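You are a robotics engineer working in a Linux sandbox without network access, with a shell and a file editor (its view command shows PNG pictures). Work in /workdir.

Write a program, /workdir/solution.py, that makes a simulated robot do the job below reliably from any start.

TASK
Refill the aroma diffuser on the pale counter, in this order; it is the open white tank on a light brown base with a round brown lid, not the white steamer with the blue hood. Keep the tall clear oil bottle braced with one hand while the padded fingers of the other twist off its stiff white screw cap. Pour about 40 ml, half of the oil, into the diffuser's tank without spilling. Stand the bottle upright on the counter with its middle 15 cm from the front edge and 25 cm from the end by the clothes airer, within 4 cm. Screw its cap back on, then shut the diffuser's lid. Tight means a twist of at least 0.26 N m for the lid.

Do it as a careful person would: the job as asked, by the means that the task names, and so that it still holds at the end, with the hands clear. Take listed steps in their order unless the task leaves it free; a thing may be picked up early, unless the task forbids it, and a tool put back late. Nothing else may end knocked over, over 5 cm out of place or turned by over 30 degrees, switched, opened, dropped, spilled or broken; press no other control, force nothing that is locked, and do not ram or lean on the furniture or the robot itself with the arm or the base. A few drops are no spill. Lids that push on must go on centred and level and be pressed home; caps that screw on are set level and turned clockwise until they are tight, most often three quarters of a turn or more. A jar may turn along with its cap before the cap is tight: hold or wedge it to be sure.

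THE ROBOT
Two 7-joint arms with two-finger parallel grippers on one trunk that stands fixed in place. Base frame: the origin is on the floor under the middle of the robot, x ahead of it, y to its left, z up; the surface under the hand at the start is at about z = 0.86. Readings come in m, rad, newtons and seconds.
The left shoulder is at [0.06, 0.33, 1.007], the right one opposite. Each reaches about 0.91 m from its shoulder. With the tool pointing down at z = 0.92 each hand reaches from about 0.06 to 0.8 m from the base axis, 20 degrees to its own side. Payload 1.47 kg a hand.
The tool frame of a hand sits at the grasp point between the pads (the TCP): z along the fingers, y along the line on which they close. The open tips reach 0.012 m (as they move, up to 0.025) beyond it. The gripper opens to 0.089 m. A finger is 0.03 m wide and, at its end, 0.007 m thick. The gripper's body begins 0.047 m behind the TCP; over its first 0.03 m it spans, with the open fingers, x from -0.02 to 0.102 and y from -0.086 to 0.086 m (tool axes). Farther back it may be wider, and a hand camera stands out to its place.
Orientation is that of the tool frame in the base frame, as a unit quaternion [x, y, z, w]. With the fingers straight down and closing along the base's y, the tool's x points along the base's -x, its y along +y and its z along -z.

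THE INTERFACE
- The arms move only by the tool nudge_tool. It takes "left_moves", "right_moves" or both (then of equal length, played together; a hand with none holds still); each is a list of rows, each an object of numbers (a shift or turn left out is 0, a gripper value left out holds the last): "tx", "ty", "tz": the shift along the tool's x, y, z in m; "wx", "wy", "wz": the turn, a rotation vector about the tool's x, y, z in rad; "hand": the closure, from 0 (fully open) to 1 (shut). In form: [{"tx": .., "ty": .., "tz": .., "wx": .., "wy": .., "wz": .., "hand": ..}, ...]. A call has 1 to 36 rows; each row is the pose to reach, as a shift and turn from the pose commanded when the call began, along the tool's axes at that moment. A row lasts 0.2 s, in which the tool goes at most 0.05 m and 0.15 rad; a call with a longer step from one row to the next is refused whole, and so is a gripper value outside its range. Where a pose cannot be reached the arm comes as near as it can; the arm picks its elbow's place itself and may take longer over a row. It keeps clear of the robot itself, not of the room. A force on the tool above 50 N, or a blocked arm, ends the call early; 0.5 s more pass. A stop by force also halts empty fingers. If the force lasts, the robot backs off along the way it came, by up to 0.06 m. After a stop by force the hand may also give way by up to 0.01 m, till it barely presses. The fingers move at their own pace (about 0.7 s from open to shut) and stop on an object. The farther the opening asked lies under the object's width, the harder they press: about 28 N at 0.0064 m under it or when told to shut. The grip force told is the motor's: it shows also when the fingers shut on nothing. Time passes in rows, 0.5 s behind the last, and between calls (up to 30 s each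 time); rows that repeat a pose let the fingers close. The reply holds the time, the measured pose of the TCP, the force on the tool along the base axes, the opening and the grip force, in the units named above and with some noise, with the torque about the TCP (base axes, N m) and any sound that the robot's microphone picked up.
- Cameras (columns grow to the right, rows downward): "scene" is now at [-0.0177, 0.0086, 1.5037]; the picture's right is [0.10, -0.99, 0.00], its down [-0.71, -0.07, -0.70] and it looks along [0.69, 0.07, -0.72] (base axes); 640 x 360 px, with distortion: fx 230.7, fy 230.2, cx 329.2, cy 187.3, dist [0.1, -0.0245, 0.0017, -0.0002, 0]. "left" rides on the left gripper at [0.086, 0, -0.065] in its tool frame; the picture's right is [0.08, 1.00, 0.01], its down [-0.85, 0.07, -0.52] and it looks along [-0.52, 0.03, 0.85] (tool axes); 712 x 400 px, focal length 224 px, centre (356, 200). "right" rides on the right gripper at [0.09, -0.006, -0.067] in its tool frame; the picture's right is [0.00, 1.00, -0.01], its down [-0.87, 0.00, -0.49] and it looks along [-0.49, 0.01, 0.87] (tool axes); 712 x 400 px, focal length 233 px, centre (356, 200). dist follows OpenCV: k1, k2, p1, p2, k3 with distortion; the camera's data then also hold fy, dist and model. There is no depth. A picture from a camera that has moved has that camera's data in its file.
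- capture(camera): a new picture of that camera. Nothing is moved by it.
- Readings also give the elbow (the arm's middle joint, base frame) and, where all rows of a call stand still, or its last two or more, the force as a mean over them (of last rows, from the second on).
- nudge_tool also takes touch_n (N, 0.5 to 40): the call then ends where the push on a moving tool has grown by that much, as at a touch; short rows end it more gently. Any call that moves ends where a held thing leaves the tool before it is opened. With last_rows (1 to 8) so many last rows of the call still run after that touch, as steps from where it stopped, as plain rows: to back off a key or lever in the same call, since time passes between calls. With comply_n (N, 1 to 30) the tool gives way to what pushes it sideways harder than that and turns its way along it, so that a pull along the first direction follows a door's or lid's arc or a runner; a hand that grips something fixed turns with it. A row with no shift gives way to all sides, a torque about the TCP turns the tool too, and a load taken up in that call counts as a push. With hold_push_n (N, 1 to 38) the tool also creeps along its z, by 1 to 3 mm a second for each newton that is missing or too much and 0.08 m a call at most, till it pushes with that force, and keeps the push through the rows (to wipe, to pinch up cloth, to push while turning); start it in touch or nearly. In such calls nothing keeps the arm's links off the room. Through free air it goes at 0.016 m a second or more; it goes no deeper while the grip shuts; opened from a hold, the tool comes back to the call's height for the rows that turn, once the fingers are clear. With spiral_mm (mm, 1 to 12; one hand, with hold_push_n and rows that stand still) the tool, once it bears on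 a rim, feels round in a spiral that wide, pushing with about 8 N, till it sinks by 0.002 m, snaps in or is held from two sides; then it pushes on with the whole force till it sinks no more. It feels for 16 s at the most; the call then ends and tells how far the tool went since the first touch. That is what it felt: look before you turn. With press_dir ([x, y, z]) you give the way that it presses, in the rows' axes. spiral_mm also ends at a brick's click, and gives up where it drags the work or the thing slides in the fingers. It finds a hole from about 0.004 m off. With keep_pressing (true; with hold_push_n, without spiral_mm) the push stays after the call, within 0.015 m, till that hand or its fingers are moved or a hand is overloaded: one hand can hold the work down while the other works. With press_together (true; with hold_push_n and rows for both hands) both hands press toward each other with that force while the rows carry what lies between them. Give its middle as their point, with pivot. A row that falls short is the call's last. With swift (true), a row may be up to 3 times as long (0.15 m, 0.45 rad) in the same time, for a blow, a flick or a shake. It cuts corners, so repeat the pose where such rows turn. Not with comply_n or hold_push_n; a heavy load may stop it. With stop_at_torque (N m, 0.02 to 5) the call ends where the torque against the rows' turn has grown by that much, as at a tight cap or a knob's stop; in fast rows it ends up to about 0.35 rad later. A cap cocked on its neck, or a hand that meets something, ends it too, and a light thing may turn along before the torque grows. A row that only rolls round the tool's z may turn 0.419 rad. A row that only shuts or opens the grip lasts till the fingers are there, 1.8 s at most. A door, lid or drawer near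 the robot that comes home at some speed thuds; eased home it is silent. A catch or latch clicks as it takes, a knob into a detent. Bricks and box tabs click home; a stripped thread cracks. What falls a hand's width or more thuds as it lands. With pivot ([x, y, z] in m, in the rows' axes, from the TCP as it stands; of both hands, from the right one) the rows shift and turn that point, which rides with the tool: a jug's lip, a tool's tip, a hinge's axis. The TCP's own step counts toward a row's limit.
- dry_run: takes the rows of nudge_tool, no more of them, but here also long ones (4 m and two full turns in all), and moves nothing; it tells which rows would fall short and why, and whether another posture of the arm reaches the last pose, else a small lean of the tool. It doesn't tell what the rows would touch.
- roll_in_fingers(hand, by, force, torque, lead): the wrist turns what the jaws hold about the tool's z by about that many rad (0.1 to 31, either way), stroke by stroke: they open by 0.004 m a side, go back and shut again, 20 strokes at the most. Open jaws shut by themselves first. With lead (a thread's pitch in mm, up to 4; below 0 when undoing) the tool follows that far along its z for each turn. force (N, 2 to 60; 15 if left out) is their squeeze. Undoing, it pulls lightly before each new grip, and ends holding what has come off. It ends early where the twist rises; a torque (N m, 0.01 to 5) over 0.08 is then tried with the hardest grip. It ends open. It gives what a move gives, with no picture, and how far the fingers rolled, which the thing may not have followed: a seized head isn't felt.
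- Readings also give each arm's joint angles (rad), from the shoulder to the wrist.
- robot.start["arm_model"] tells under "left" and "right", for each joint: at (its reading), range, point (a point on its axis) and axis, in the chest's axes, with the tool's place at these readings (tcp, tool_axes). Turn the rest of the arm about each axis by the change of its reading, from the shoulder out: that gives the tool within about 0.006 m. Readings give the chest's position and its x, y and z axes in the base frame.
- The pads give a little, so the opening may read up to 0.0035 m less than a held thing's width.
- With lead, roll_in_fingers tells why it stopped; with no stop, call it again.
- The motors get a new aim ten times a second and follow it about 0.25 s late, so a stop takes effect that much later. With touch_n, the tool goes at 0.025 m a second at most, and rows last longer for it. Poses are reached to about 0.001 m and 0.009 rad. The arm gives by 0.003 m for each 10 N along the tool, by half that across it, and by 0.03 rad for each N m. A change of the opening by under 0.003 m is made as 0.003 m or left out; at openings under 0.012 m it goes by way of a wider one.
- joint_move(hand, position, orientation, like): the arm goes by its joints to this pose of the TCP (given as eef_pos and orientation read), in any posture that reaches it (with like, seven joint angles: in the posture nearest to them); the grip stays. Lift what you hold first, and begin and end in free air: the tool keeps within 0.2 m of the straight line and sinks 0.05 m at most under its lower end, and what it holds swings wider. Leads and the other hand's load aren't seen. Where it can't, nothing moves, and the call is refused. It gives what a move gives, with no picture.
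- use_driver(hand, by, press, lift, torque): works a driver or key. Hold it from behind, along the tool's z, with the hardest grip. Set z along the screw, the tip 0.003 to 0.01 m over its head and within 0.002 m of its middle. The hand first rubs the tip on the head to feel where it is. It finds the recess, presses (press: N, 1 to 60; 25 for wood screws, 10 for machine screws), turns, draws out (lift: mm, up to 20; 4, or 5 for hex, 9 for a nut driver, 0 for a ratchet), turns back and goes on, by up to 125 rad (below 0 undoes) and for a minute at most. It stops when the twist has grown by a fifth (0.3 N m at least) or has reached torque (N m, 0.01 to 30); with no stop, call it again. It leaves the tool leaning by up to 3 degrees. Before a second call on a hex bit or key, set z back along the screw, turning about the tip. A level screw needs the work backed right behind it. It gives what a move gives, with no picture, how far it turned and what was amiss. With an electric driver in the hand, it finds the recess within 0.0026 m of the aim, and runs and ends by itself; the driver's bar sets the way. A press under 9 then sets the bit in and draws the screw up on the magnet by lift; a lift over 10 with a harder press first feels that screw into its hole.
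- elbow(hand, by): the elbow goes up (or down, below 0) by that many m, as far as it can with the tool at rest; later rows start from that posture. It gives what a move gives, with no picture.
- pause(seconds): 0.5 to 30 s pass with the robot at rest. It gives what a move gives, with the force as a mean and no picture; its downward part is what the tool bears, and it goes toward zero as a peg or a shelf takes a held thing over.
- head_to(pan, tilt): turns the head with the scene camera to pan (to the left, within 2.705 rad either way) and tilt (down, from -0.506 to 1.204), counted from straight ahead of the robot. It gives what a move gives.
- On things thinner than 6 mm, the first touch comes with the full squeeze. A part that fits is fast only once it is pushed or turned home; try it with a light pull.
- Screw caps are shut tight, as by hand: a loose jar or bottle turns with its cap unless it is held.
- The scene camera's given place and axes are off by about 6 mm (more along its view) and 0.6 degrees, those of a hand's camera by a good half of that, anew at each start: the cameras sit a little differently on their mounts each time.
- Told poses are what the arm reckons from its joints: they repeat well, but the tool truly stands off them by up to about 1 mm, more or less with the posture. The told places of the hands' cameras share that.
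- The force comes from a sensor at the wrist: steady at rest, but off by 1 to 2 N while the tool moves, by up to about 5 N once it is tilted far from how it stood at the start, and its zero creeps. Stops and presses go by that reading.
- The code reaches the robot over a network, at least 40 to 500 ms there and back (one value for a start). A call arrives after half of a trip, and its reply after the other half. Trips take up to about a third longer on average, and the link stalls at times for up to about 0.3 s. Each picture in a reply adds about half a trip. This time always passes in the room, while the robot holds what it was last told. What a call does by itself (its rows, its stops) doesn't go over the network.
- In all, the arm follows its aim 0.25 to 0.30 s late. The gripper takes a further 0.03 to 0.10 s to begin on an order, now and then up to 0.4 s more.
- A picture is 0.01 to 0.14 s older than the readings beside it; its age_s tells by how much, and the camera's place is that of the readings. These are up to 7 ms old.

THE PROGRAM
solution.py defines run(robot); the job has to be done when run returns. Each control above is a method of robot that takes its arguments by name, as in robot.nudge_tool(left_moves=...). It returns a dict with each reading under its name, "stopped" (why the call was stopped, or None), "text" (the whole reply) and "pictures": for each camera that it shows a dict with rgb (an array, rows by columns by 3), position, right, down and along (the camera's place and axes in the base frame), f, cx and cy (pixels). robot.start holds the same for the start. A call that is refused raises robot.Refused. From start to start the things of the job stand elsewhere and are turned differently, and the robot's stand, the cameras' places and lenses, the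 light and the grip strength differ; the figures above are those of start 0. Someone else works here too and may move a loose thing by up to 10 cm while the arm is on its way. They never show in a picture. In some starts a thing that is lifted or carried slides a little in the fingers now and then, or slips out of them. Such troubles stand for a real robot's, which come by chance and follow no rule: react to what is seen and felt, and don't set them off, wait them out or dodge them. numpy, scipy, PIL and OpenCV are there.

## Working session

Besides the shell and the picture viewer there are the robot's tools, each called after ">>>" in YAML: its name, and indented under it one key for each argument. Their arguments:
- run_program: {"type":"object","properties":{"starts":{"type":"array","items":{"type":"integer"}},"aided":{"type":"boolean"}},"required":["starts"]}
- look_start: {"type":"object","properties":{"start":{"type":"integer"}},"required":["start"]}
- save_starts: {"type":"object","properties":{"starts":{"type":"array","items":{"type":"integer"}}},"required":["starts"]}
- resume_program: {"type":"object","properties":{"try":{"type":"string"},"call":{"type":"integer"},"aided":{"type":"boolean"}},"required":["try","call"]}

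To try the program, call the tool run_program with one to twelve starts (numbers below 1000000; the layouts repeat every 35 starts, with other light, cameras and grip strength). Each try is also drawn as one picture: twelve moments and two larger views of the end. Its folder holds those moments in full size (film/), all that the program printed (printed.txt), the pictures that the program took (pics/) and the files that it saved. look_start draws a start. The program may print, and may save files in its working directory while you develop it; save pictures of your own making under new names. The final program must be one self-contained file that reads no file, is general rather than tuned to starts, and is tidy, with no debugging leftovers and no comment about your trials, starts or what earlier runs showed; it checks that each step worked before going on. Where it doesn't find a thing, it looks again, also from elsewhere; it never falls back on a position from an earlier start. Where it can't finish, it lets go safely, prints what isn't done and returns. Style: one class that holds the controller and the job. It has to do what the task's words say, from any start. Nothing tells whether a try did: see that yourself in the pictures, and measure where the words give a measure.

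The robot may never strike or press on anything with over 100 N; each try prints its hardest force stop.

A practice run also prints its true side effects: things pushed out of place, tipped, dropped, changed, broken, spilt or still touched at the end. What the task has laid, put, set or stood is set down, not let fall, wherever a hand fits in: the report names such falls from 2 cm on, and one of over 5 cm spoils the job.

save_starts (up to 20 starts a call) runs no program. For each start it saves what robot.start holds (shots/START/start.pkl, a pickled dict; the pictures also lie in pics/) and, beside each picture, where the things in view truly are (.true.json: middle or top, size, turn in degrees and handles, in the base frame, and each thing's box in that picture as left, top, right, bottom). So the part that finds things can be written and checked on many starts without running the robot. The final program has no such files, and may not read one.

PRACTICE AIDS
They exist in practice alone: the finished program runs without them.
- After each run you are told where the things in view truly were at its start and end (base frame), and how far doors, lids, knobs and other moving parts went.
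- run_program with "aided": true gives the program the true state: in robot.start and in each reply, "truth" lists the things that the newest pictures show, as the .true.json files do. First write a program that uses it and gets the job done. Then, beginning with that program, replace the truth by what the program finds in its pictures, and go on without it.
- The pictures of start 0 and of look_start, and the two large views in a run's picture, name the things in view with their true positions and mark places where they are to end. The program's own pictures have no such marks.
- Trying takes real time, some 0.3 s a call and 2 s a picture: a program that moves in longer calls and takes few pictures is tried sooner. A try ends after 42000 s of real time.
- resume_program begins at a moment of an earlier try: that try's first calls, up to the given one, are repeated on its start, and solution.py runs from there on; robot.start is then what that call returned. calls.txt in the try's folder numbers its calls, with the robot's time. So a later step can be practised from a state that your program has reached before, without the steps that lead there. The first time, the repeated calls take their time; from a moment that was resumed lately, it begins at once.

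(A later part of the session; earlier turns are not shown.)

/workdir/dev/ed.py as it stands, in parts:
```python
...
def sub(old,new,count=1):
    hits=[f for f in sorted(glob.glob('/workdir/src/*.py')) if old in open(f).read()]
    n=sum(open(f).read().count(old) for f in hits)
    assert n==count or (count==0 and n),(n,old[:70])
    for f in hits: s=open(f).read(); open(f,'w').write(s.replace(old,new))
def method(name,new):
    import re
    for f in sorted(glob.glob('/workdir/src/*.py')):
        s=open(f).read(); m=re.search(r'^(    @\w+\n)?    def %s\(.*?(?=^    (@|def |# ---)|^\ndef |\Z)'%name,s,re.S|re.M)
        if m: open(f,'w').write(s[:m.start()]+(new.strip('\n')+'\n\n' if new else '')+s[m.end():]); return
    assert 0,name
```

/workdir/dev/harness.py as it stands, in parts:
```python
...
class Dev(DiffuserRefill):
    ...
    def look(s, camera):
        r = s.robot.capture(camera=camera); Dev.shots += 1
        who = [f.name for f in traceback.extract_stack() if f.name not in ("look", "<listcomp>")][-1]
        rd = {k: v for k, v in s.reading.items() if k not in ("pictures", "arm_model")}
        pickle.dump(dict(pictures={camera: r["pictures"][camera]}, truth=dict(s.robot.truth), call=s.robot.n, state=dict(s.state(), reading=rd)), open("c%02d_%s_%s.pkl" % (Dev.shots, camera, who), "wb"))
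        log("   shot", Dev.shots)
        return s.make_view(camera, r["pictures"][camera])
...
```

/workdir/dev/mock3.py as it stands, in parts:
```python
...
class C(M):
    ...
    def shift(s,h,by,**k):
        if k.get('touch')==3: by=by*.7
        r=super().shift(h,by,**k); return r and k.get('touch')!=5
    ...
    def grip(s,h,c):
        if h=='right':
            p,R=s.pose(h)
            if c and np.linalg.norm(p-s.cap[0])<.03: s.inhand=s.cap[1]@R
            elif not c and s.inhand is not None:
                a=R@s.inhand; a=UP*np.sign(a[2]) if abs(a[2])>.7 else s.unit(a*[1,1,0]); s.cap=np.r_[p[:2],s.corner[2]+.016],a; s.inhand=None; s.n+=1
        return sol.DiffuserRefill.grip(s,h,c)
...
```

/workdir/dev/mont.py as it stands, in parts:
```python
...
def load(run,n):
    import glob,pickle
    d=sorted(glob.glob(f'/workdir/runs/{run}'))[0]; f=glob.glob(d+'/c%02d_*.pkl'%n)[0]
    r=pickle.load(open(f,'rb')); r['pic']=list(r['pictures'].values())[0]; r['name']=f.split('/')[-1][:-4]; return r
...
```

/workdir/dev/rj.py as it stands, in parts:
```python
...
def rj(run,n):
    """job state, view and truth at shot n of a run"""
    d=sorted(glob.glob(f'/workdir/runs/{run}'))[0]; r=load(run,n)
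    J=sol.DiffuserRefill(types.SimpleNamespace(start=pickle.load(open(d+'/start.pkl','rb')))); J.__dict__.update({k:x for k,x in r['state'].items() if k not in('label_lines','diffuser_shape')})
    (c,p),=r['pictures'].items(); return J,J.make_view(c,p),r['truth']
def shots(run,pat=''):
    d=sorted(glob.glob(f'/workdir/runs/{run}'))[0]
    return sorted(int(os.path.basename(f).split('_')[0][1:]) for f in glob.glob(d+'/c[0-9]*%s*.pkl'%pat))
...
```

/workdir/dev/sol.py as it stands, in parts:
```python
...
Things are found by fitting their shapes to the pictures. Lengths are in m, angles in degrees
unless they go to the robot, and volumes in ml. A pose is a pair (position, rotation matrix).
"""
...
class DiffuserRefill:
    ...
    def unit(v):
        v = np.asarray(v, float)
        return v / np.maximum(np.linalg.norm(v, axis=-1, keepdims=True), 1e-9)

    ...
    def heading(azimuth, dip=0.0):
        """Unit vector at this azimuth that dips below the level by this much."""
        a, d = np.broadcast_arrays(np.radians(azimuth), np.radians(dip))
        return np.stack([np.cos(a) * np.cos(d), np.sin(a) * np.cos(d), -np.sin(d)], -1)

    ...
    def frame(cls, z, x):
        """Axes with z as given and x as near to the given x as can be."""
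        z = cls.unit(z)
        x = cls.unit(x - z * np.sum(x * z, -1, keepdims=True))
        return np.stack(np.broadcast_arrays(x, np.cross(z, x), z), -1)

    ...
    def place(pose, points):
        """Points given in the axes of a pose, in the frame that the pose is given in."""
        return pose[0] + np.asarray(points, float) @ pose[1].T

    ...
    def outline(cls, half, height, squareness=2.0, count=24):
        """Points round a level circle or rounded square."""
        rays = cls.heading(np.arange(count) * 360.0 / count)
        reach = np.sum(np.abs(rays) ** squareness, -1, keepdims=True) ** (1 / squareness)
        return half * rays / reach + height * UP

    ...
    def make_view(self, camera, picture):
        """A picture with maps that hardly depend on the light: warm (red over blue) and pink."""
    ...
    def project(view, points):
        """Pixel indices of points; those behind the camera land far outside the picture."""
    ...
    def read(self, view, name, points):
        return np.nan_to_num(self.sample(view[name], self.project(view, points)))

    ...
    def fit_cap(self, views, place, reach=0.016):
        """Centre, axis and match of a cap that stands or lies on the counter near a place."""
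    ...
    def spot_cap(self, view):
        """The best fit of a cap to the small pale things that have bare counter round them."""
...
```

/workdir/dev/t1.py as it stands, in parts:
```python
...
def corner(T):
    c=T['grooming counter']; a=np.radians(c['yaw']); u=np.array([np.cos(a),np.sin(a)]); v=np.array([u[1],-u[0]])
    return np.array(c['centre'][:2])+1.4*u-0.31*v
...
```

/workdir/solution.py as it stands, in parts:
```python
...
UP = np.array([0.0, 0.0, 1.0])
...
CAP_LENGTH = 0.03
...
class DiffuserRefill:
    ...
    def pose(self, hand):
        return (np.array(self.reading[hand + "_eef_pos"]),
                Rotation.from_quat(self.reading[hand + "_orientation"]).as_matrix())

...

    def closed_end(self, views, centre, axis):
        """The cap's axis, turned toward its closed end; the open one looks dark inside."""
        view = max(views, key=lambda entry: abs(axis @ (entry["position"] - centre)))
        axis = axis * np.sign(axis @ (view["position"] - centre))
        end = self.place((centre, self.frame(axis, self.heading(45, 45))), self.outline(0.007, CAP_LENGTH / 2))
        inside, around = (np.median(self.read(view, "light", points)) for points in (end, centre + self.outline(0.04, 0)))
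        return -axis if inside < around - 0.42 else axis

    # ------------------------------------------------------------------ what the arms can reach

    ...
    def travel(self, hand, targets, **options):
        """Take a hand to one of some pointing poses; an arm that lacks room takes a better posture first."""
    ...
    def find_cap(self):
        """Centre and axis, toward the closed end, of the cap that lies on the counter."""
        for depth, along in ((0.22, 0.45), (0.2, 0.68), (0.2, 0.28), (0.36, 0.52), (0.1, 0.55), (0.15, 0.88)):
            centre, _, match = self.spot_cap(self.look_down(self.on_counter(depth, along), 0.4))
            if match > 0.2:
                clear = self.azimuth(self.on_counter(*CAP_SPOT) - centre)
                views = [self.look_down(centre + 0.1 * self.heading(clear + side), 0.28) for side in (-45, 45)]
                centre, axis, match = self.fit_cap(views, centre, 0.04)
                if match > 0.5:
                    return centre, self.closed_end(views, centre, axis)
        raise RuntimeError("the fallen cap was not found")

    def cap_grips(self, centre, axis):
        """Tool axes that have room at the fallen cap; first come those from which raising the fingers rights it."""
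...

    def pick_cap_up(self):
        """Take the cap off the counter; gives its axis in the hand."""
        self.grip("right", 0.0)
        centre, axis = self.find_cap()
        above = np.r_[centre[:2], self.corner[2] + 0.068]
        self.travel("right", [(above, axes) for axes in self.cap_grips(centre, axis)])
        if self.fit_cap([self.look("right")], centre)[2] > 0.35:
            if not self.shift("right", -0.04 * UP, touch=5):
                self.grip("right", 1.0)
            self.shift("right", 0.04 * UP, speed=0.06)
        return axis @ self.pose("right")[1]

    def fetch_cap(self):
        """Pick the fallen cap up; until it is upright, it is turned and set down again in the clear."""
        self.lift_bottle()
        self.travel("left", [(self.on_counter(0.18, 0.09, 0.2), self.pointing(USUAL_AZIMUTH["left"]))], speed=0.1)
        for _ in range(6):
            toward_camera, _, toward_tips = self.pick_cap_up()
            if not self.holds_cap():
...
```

View /workdir/view/a.png

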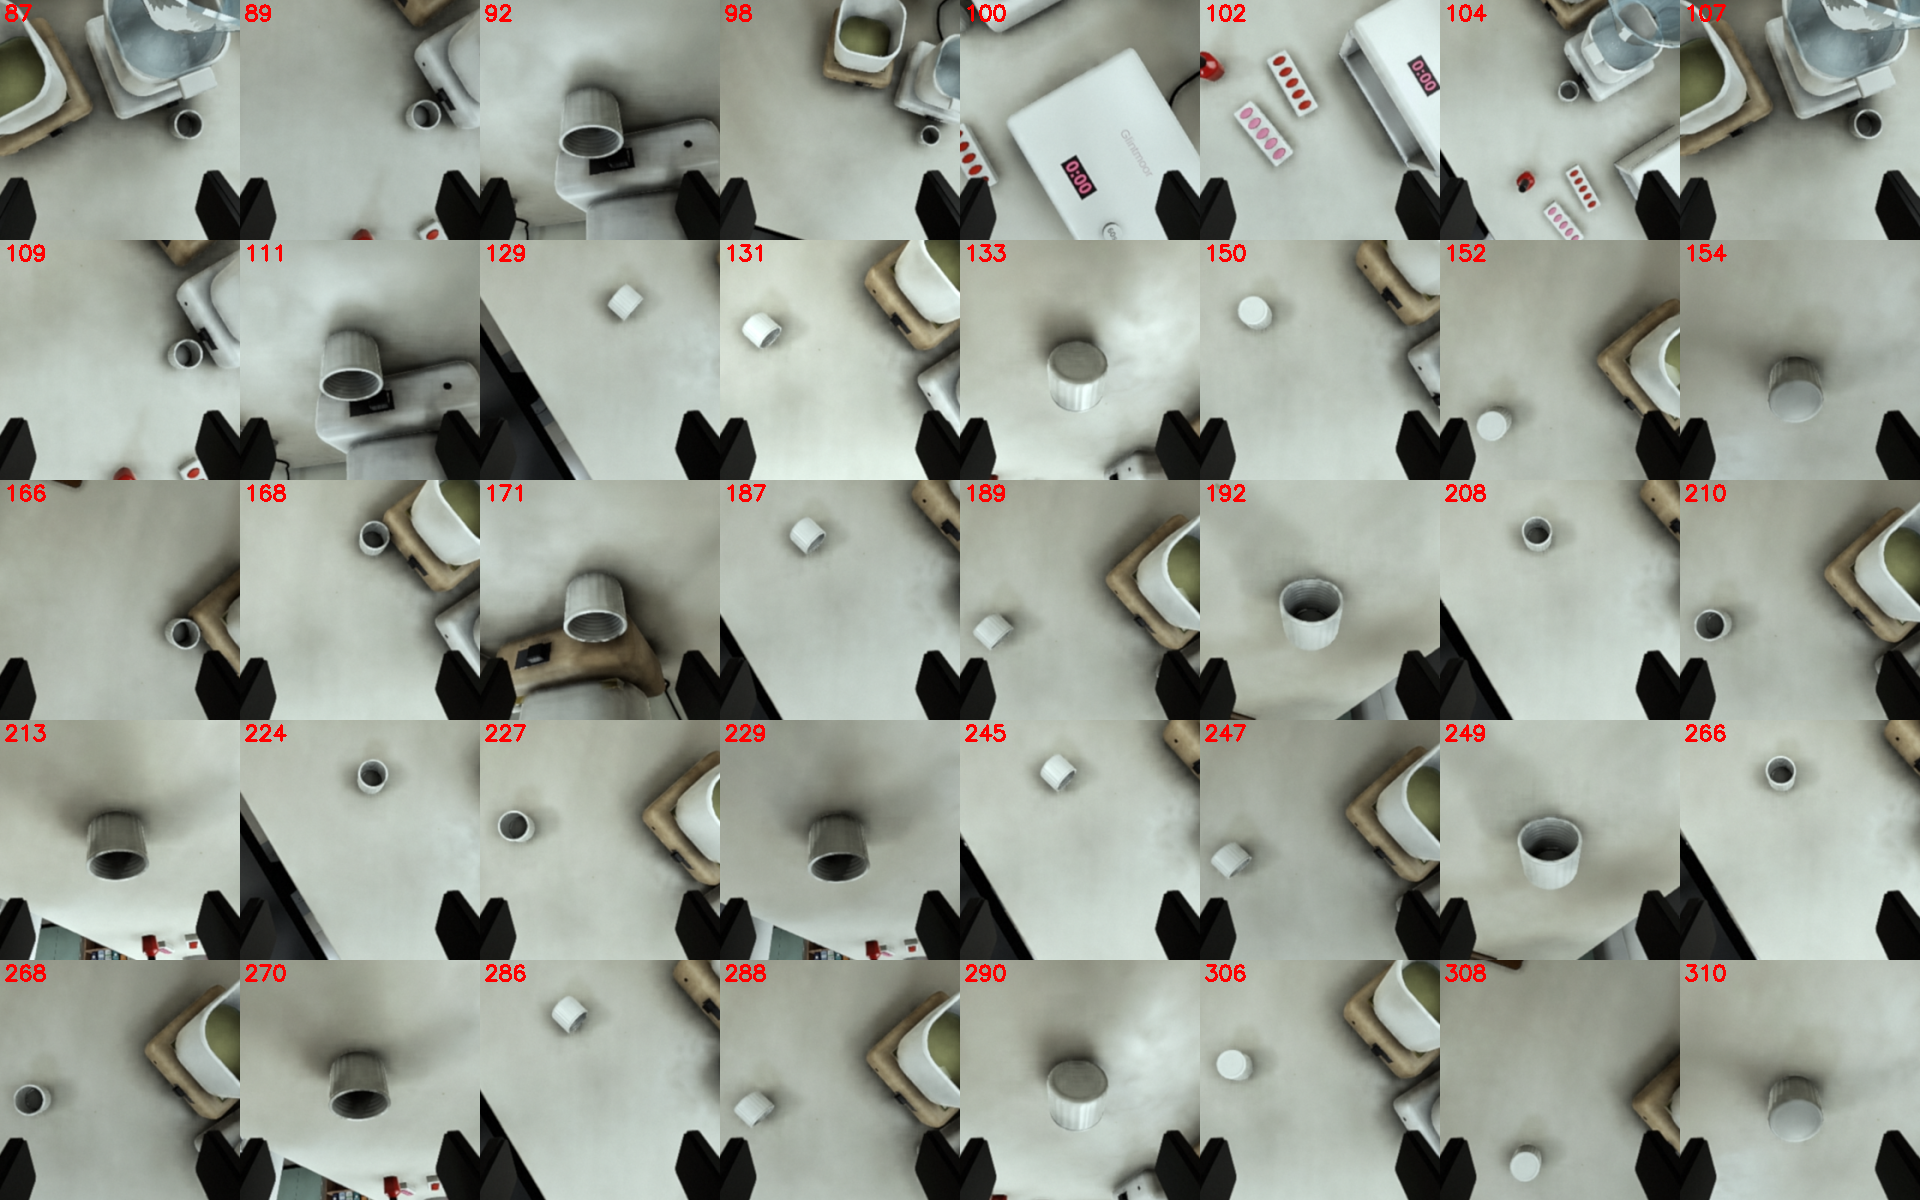

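```bash
cd /workdir/dev; cat mk.sh; cat x3.py; cat modes.py; cat m3.sh; ls ../runs | tail -75 | tr '\n' ' '; sed -n 1,200p mock3.py | head -50
```

```text
#!/bin/bash
# dev build: mk.sh "DRY=1, FROM='x', TRY='007_start0'"
cd /workdir; cat src/*.py > dev/sol.py; (cat dev/sol.py; echo; echo "CFG = dict($1)"; cat dev/harness.py) > solution.py; python -m py_compile solution.py
# practise the recovery: let the cap go on purpose at some point, then run on
mode=int(J.robot.start["left_eef_pos"][0]*1e4)%1000; mode=CFG["MODES"][mode]; log("MODE",mode)
once=[1]
def drop(): once.pop(); J.grip("right",0); J.grip("right",1); raise RuntimeError("practice drop")
aside,seat=J.hold_cap_aside,J.seat_cap
def a():
    if once and mode==0: drop()
    if once and mode==1: J.shift("right",[-.03,-.08,0]); drop()
    return aside()
def s():
    if once and mode==2: J.travel("right",[(J.on_counter(.16,.34,.27),J.pointing(140,80))]); drop()
    if once and mode==3: J.travel("right",[(J.on_counter(.2,.45,.07),J.pointing(70,15))]); drop()
    if once and mode==4: J.travel("right",[J.on_neck(.045)]); drop()
    if once and mode==7: J.travel("right",[(J.on_counter(.19,.47,.27),J.pointing(170,88))]); drop()
    if once and mode==5: J.travel("right",[(J.on_counter(.18,.55,.27),J.pointing(140,87))]); drop()
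    if once and mode==6: J.put_cap_down((105,95,85),25); drop()
    return seat()
J.__class__.hold_cap_aside=lambda _:a(); J.__class__.seat_cap=lambda _:s()
J.run()
import pickle,sys
print({int(pickle.load(open(f'/workdir/shots/{a.split(":")[0]}/start.pkl','rb'))["left_eef_pos"][0]*1e4)%1000:int(a.split(':')[1]) for a in sys.argv[1:]})
./build.sh; (L=1 python mock3.py 1 > /tmp/a; L=1 python mock3.py 3 >> /tmp/a) & (L=1 python mock3.py 2 > /tmp/b; L=1 python mock3.py 4 >> /tmp/b); wait; cat /tmp/a /tmp/b | grep -v "^{" | cut -c1-130 | head -${1:-12}; cat /tmp/a /tmp/b | grep "^{"
013_start34 014_start48 014_start69 015_start15 015_start17 015_start19 015_start20 015_start21 015_start23 015_start24 015_start69 016_start17 017_start69 018_start69 019_start25 019_start26 019_start28 019_start29 019_start31 019_start32 019_start43 019_start52 019_start57 019_start65 020_start26 021_start26 022_start100 022_start104 022_start65 022_start92 023_start10 023_start14 023_start26 024_start24 024_start26 024_start33 024_start4 025_start19 025_start26 025_start28 025_start31 025_start4 025_start9 026_start19 026_start2 026_start4 026_start8 027_start11 027_start18 027_start33 027_start7 028_start1050 028_start1053 028_start1056 028_start1059 028_start1062 028_start1065 028_start1068 028_start1071 028_start1074 028_start1077 028_start1080 028_start1083 029_start2101 029_start2104 029_start2107 029_start2110 029_start2113 029_start2116 029_start2119 029_start2122 029_start2125 029_start2128 029_start2131 029_start2134 # fallen-cap recovery in the kinematic mock
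from mock import *
import io,contextlib,collections
class C(M):
    def spot_cap(s,v): return s.cap[0],s.cap[1],1
    def fit_cap(s,*a): return s.cap[0],s.cap[1],1
    def closed_end(s,v,c,a): return a
    def shift(s,h,by,**k):
        if k.get('touch')==3: by=by*.7
        r=super().shift(h,by,**k); return r and k.get('touch')!=5
    def holds_cap(s): return s.inhand is not None
    def grip(s,h,c):
        if h=='right':
            p,R=s.pose(h)
            if c and np.linalg.norm(p-s.cap[0])<.03: s.inhand=s.cap[1]@R
            elif not c and s.inhand is not None:
                a=R@s.inhand; a=UP*np.sign(a[2]) if abs(a[2])>.7 else s.unit(a*[1,1,0]); s.cap=np.r_[p[:2],s.corner[2]+.016],a; s.inhand=None; s.n+=1
        return sol.DiffuserRefill.grip(s,h,c)
    def follow(s,h,poses,*a,**k):
        if h=='right':
            fa,_=s.trace_arm(h,s.routes(h,[poses],3)); c=(fa[0]-s.corner)@s.counter_axes
            z=np.where((c[...,0]>0)&(c[...,1]<-.58),c[...,2]-np.array(sol.FOREARM_RADII),1); s.low=min(s.low,z.min())
        r=super().follow(h,poses,*a,**k)
        if h=='right':
            q=np.array(s.reading['right_joint angles']); s.q6=min(s.q6,q[5])
            if os.environ.get('V'): print([f.name for f in traceback.extract_stack() if f.filename.endswith('sol.py')][-2:],q,int(z.min()*1e3),int(s.azimuth(s.pose(h)[1][:,1])+90))
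        return r
seed=int(sys.argv[1]); cnt=collections.Counter()
for n in [int(a) for a in sys.argv[2:]] or range(35):
    if not truth(n): continue
    rng=np.random.default_rng([seed,n])
    K,T=truejob(n); b=Bot(K.robot.start); J=b.J=C(b); J.log=[]; b.nb=list(K.neighbours); J.low=J.q6=1; J.inhand=None; J.n=0
    for k in('corner','counter_axes','diffuser','neighbours'): setattr(J,k,getattr(K,k))
    J.survey(); J.held=np.array([-.065,0,0]),J.frame([1,0,0],UP)
    J.cap=J.on_counter(rng.uniform(.05,.28),rng.uniform(.3,.6),.016),[UP,-UP,-UP,J.heading(rng.uniform(0,360)),J.heading(rng.uniform(0,360))][rng.integers(5)]; c0=(J.cap[0]-J.corner)@J.counter_axes,J.cap[1]
    err=''
    try:
        J.set_bottle_down(); J.travel('right',[J.on_neck(.05)]); J.hold_cap_aside(); b.worst={}
        J.fetch_cap(); J.set_bottle_down(); J.travel('right',[J.on_neck(.05)])
    except RuntimeError as e: err=[f.name for f in traceback.extract_tb(e.__traceback__)][-2]
    w=min(b.worst.values()); bad=dict(err=bool(err),room=w<-10,low=J.low<.075,q6=J.q6<0); cnt.update(k for k in bad if bad[k]); cnt['n']+=1
    if (err or bad['low']) and os.environ.get('L'): print(n,*c0,err,J.n,w,int(J.low*1e3),round(J.q6,1),J.log)
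print(dict(cnt))
```

```bash
cd /workdir/dev; cat > t40.py <<'E'
from rj import *; import json
# contrast of the cap's near end in close and far views
J,v,T=rj('027_start33',34); out=[]
def con(J,view,centre,axis):
    axis=axis*np.sign(axis@(view['position']-centre))
    end=J.place((centre,J.frame(axis,J.heading(45,45))),J.outline(.007,.015))
    i,a=(np.median(J.read(view,'light',p)) for p in (end,centre+J.outline(.04,0))); return i-a,axis@J.unit(view['position']-centre),np.linalg.norm(view['position']-centre)
for d in sorted(glob.glob('/workdir/runs/02[2-6]_*')):
    run=os.path.basename(d)
    for n in shots(run,'right'):
        r=load(run,n); t=r.get('truth') or {}
        if 'lid' not in t or t['lid']['centre'][2]>.9: continue
        J,v,T=rj(run,n); c=np.array(t['lid']['centre'])
        if np.linalg.norm(v['position']-c)>.33: continue
        c,a,m=J.fit_cap([v],c,.008)
        if m<.4: continue
        k,cs,ds=con(J,v,c,a); u=J.project(v,c); h=int(7/ds)
        im=cv2.getRectSubPix(np.array(v['rgb'])[...,::-1].copy(),(2*h,2*h),tuple(map(float,u))); im=cv2.resize(im,(110,110))
        cv2.putText(im,'%.2f %.1f'%(k,cs),(2,12),0,.45,(0,0,255) if ds<.17 else (255,0,0),1); out.append((k,im))
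out.sort(key=lambda e:e[0]); T=[e[1] for e in out]
while len(T)%14: T.append(T[0]*0)
cv2.imwrite('/workdir/view/a.png',np.vstack([np.hstack(T[i:i+14]) for i in range(0,len(T),14)]))
E
python t40.py
```

```text
(no output)
```

View /workdir/view/a.png

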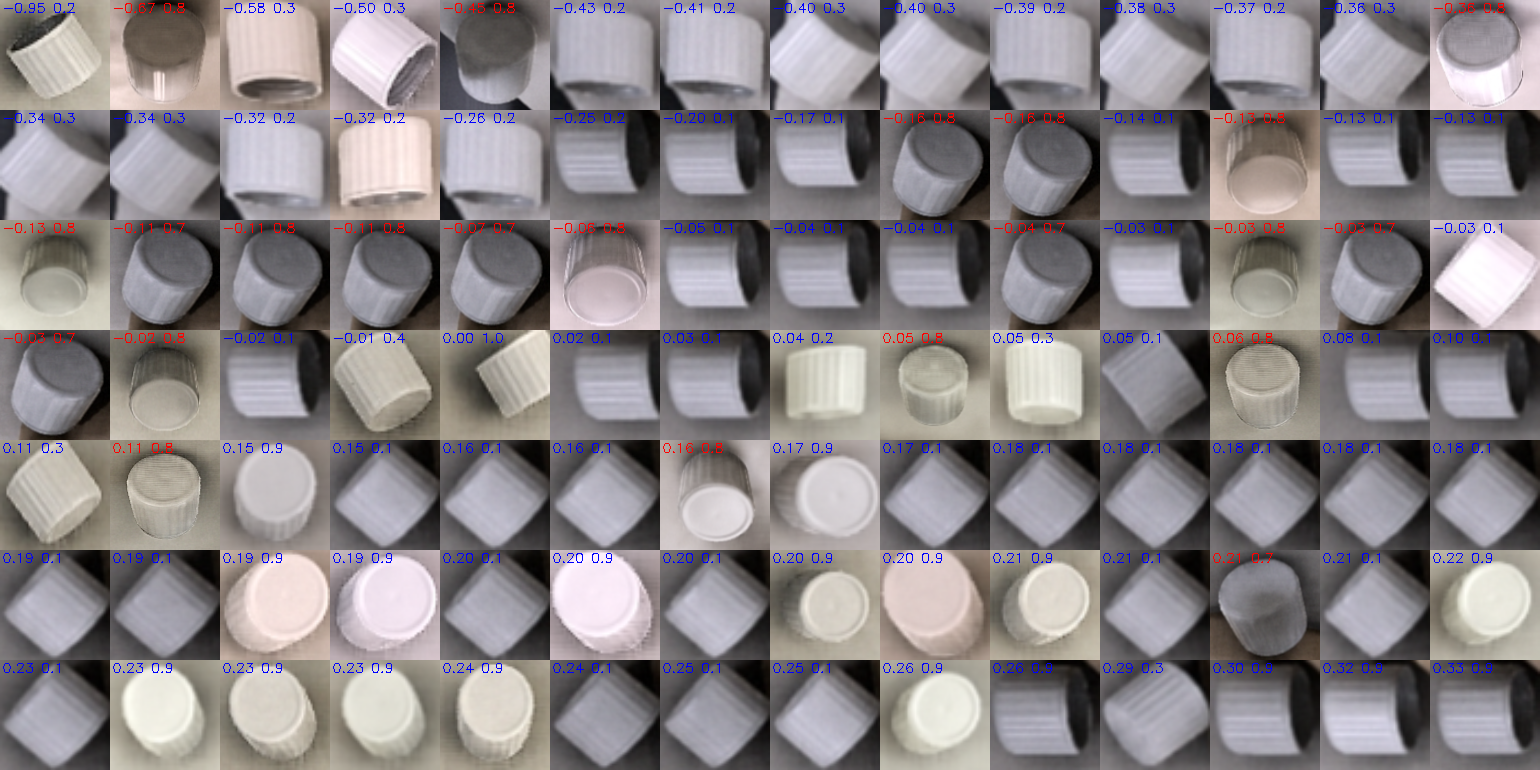

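```bash
cd /workdir/dev; cat > t40.py <<'E'
from rj import *; import json
# spread of light over the cap's near end in close and far views
J,v,T=rj('027_start33',34); out=[]
def con(J,view,centre,axis):
    axis=axis*np.sign(axis@(view['position']-centre))
    end=J.place((centre,J.frame(axis,J.heading(45,45))),np.vstack([J.outline(r,.015) for r in (.004,.009,.013)]))
    return np.ptp(np.percentile(J.read(view,'light',end),[10,90])),axis@J.unit(view['position']-centre),np.linalg.norm(view['position']-centre)
def add(J,v,c,reach):
    c,a,m=J.fit_cap([v],c,reach)
    if m<.35: return
    k,cs,ds=con(J,v,c,a); u=J.project(v,c); h=int(7/ds)
    if cs<.5: return
    im=cv2.getRectSubPix(np.array(v['rgb'])[...,::-1].copy(),(2*h,2*h),tuple(map(float,u))); im=cv2.resize(im,(110,110))
    cv2.putText(im,'%.2f %.1f'%(k,cs),(2,12),0,.45,(0,0,255) if ds<.17 else (255,0,0),1); out.append((k,im))
for d in sorted(glob.glob('/workdir/runs/0[12]*')):
    run=os.path.basename(d)
    for n in shots(run,'right'):
        r=load(run,n); t=r.get('truth') or {}
        if 'lid' not in t or t['lid']['centre'][2]>.9: continue
        try: J,v,T=rj(run,n)
        except Exception as e: continue
        c=np.array(t['lid']['centre'])
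        if np.linalg.norm(v['position']-c)<.33: add(J,v,c,.008)
J,v,T=rj('027_start33',34); J.corner=np.array([.24,.371,.869]); J.counter_axes=np.eye(3); J.camera_shift['right']=np.zeros(3)
for n in [87,89,92,107,109,111,129,131,133,150,152,154,166,168,171,187,189,192,208,210,213,224,227,229,245,247,249,266,268,270,286,288,290,306,308,310]:
    f=f'/workdir/runs/029_start2101/pics/{n:03d}_right'; p={k:np.array(x) for k,x in json.load(open(f+'.json')).items()}; p['rgb']=cv2.imread(f+'.png')[...,::-1]
    v=J.make_view('right',p)
    c=J.spot_cap(v)[0] if p['position'][2]>1.1 else np.r_[v['tool'][0][:2],.885]
    add(J,v,c,.016)
out.sort(key=lambda e:e[0]); T=[e[1] for e in out]
while len(T)%14: T.append(T[0]*0)
cv2.imwrite('/workdir/view/a.png',np.vstack([np.hstack(T[i:i+14]) for i in range(0,len(T),14)]))
E
python t40.py
```

```text
(no output)
```

View /workdir/view/a.png

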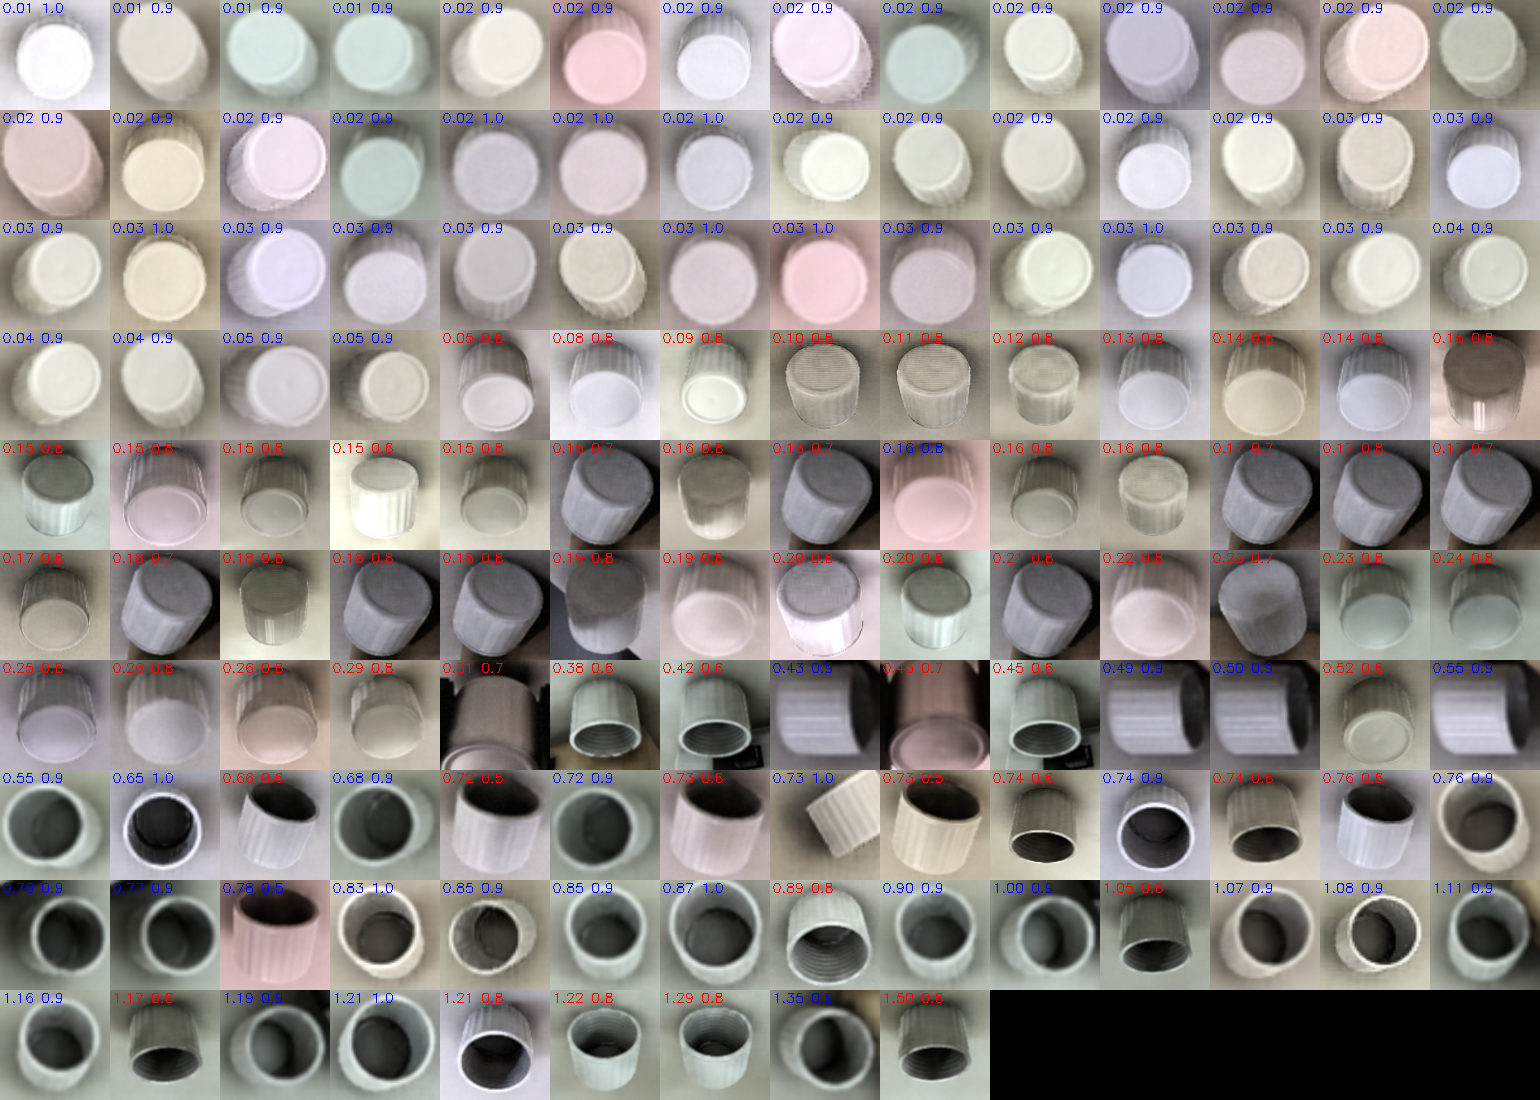

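```bash
cd /workdir/dev; cp ../solution.py v028.py; python - <<'E'
from ed import *
method('closed_end','''
    def closed_end(self, views, centre, axis):
        """The cap's axis, turned toward its closed end; that is evenly lit, while the open one darkens inward."""
        view = max(views, key=lambda entry: abs(axis @ self.unit(entry["position"] - centre)))
        axis = axis * np.sign(axis @ (view["position"] - centre))
        end = np.vstack([self.outline(radius, CAP_LENGTH / 2) for radius in (0.004, 0.009, 0.013)])
        light = self.read(view, "light", self.place((centre, self.frame(axis, self.heading(45, 45))), end))
        return -axis if np.ptp(np.percentile(light, [10, 90])) > 0.45 else axis
''')
sub('''"""Centre and axis, toward the closed end, of the cap that lies on the counter."""''','''"""Centre and axis of the cap that lies on the counter, and the views that show it."""''')
sub("return centre, self.closed_end(views, centre, axis)","return centre, axis, views")
method('pick_cap_up','''
    def pick_cap_up(self):
        """Take the cap off the counter, after a close look at which way round it is; gives its axis in the hand."""
        self.grip("right", 0.0)
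        centre, axis, views = self.find_cap()
        above = np.r_[centre[:2], self.corner[2] + 0.068]
        for _ in range(2):
            axis = self.closed_end(views, centre, axis)
            self.travel("right", [(above, axes) for axes in self.cap_grips(centre, axis)])
            views.append(self.look("right"))
            centre, _, match = self.fit_cap(views[-1:], centre)
        if match > 0.35:
            self.grip("right", 0.35)
            if not self.shift("right", -0.04 * UP, touch=5):
                self.grip("right", 1.0)
            self.shift("right", 0.04 * UP, speed=0.06)
        return axis @ self.pose("right")[1]
''')
E
sed -i 's/if c and np.linalg.norm(p-s.cap\[0\])<.03/if c==1 and np.linalg.norm(p-s.cap[0])<.03/' mock3.py; bash m3.sh; ./mk.sh "DRY=1,STOP='shut_lid',EXP='x3.py',MODES=$(python modes.py 1:0 4:6 8:3 12:1 16:5 20:2)"; grep -n "STOP" harness.py
```

```text
13 [ 0.27 -0.57  0.02] [ 0.77  0.64 -0.  ] pick_cap_up 0 6 306 0.7 ['JM']
{'n': 32, 'err': 1}
{'n': 32}
{'n': 32}
{'n': 32}
92:        if name == CFG.get("STOP"): raise SystemError("stop")
```

```bash
cd /workdir/dev; sed -n 80,115p harness.py; cat lg.sh
```

```text
    def plan_lid(s):
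        r = super().plan_lid(); log("   lid plan", r[:2], r[2][0][:, 2], r[2][1]); return r
    def tip(s, plan, tilt, *a, **k):
        log("   tip", np.degrees(np.arccos(tilt[1][2, 2])))
        if CFG.get("DRY"): s.oil = s.oil_to_keep; return
        t = s.robot.t; super().tip(plan, tilt, *a, **k); log("   tipped", "%.1f" % (s.robot.t - t))

def phase(name):
    def wrapped(s, *a, **k):
        if CFG.get("FROM") and not getattr(Dev, "live", False):
            if name != CFG["FROM"]: return
            Dev.live = True
        if name == CFG.get("STOP"): raise SystemError("stop")
        pickle.dump((s.state(), s.robot.n), open("state_%s.pkl" % name, "wb")); log("==", name, "after call", s.robot.n, "cpu %.0f" % time.process_time())
        try: return getattr(DiffuserRefill, name)(s, *a, **k)
        except (RuntimeError, s.robot.Refused) as e: log("TROUBLE", name, str(e)[:150]); raise
    setattr(Dev, name, wrapped)
for _n in ("survey", "take_bottle", "unscrew_cap", "pour_oil", "stand_bottle", "screw_cap_on", "shut_lid", "check_bottle_place"): phase(_n)

def run(robot):
    old = "/workdir/runs/%s/" % CFG.get("TRY")
    start = pickle.load(open(old + "start.pkl", "rb")) if CFG.get("FROM") else robot.start
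    pickle.dump(start, open("start.pkl", "wb"))
    J = Dev(Proxy(robot, start))
    if CFG.get("FROM"):
        state, J.robot.n = pickle.load(open(old + "state_%s.pkl" % CFG["FROM"], "rb")); J.__dict__.update(state)
    try: exec(open("/workdir/dev/" + CFG["EXP"]).read(), dict(globals(), J=J)) if CFG.get("EXP") else J.run()
    except Exception as e:
        log(traceback.format_exc()); print("FAILED", repr(e)[:200])
    print("calls", J.robot.n, "t", J.robot.t)
# brief of runs: lg.sh 011
for d in /workdir/runs/$1*; do echo "-- ${d##*/} $(grep -c 'seat_cap nudge_tool \[[0-9]*, 5\]' $d/log.txt) seats; gauge $(grep '  gauge' $d/log.txt | awk '{printf "%.0f ",$2}'); tip $(grep '  tip ' $d/log.txt | awk '{printf "%.1f ",$2}'); rolls $(grep -o 'rolled: [-0-9.]*' $d/log.txt | awk '{printf "%.1f ",$2}'); $(grep -c ALARM $d/log.txt) alarms; $(tail -1 $d/printed.txt)"; grep "TROUBLE\|Error" $d/log.txt | cut -c1-170; done
```

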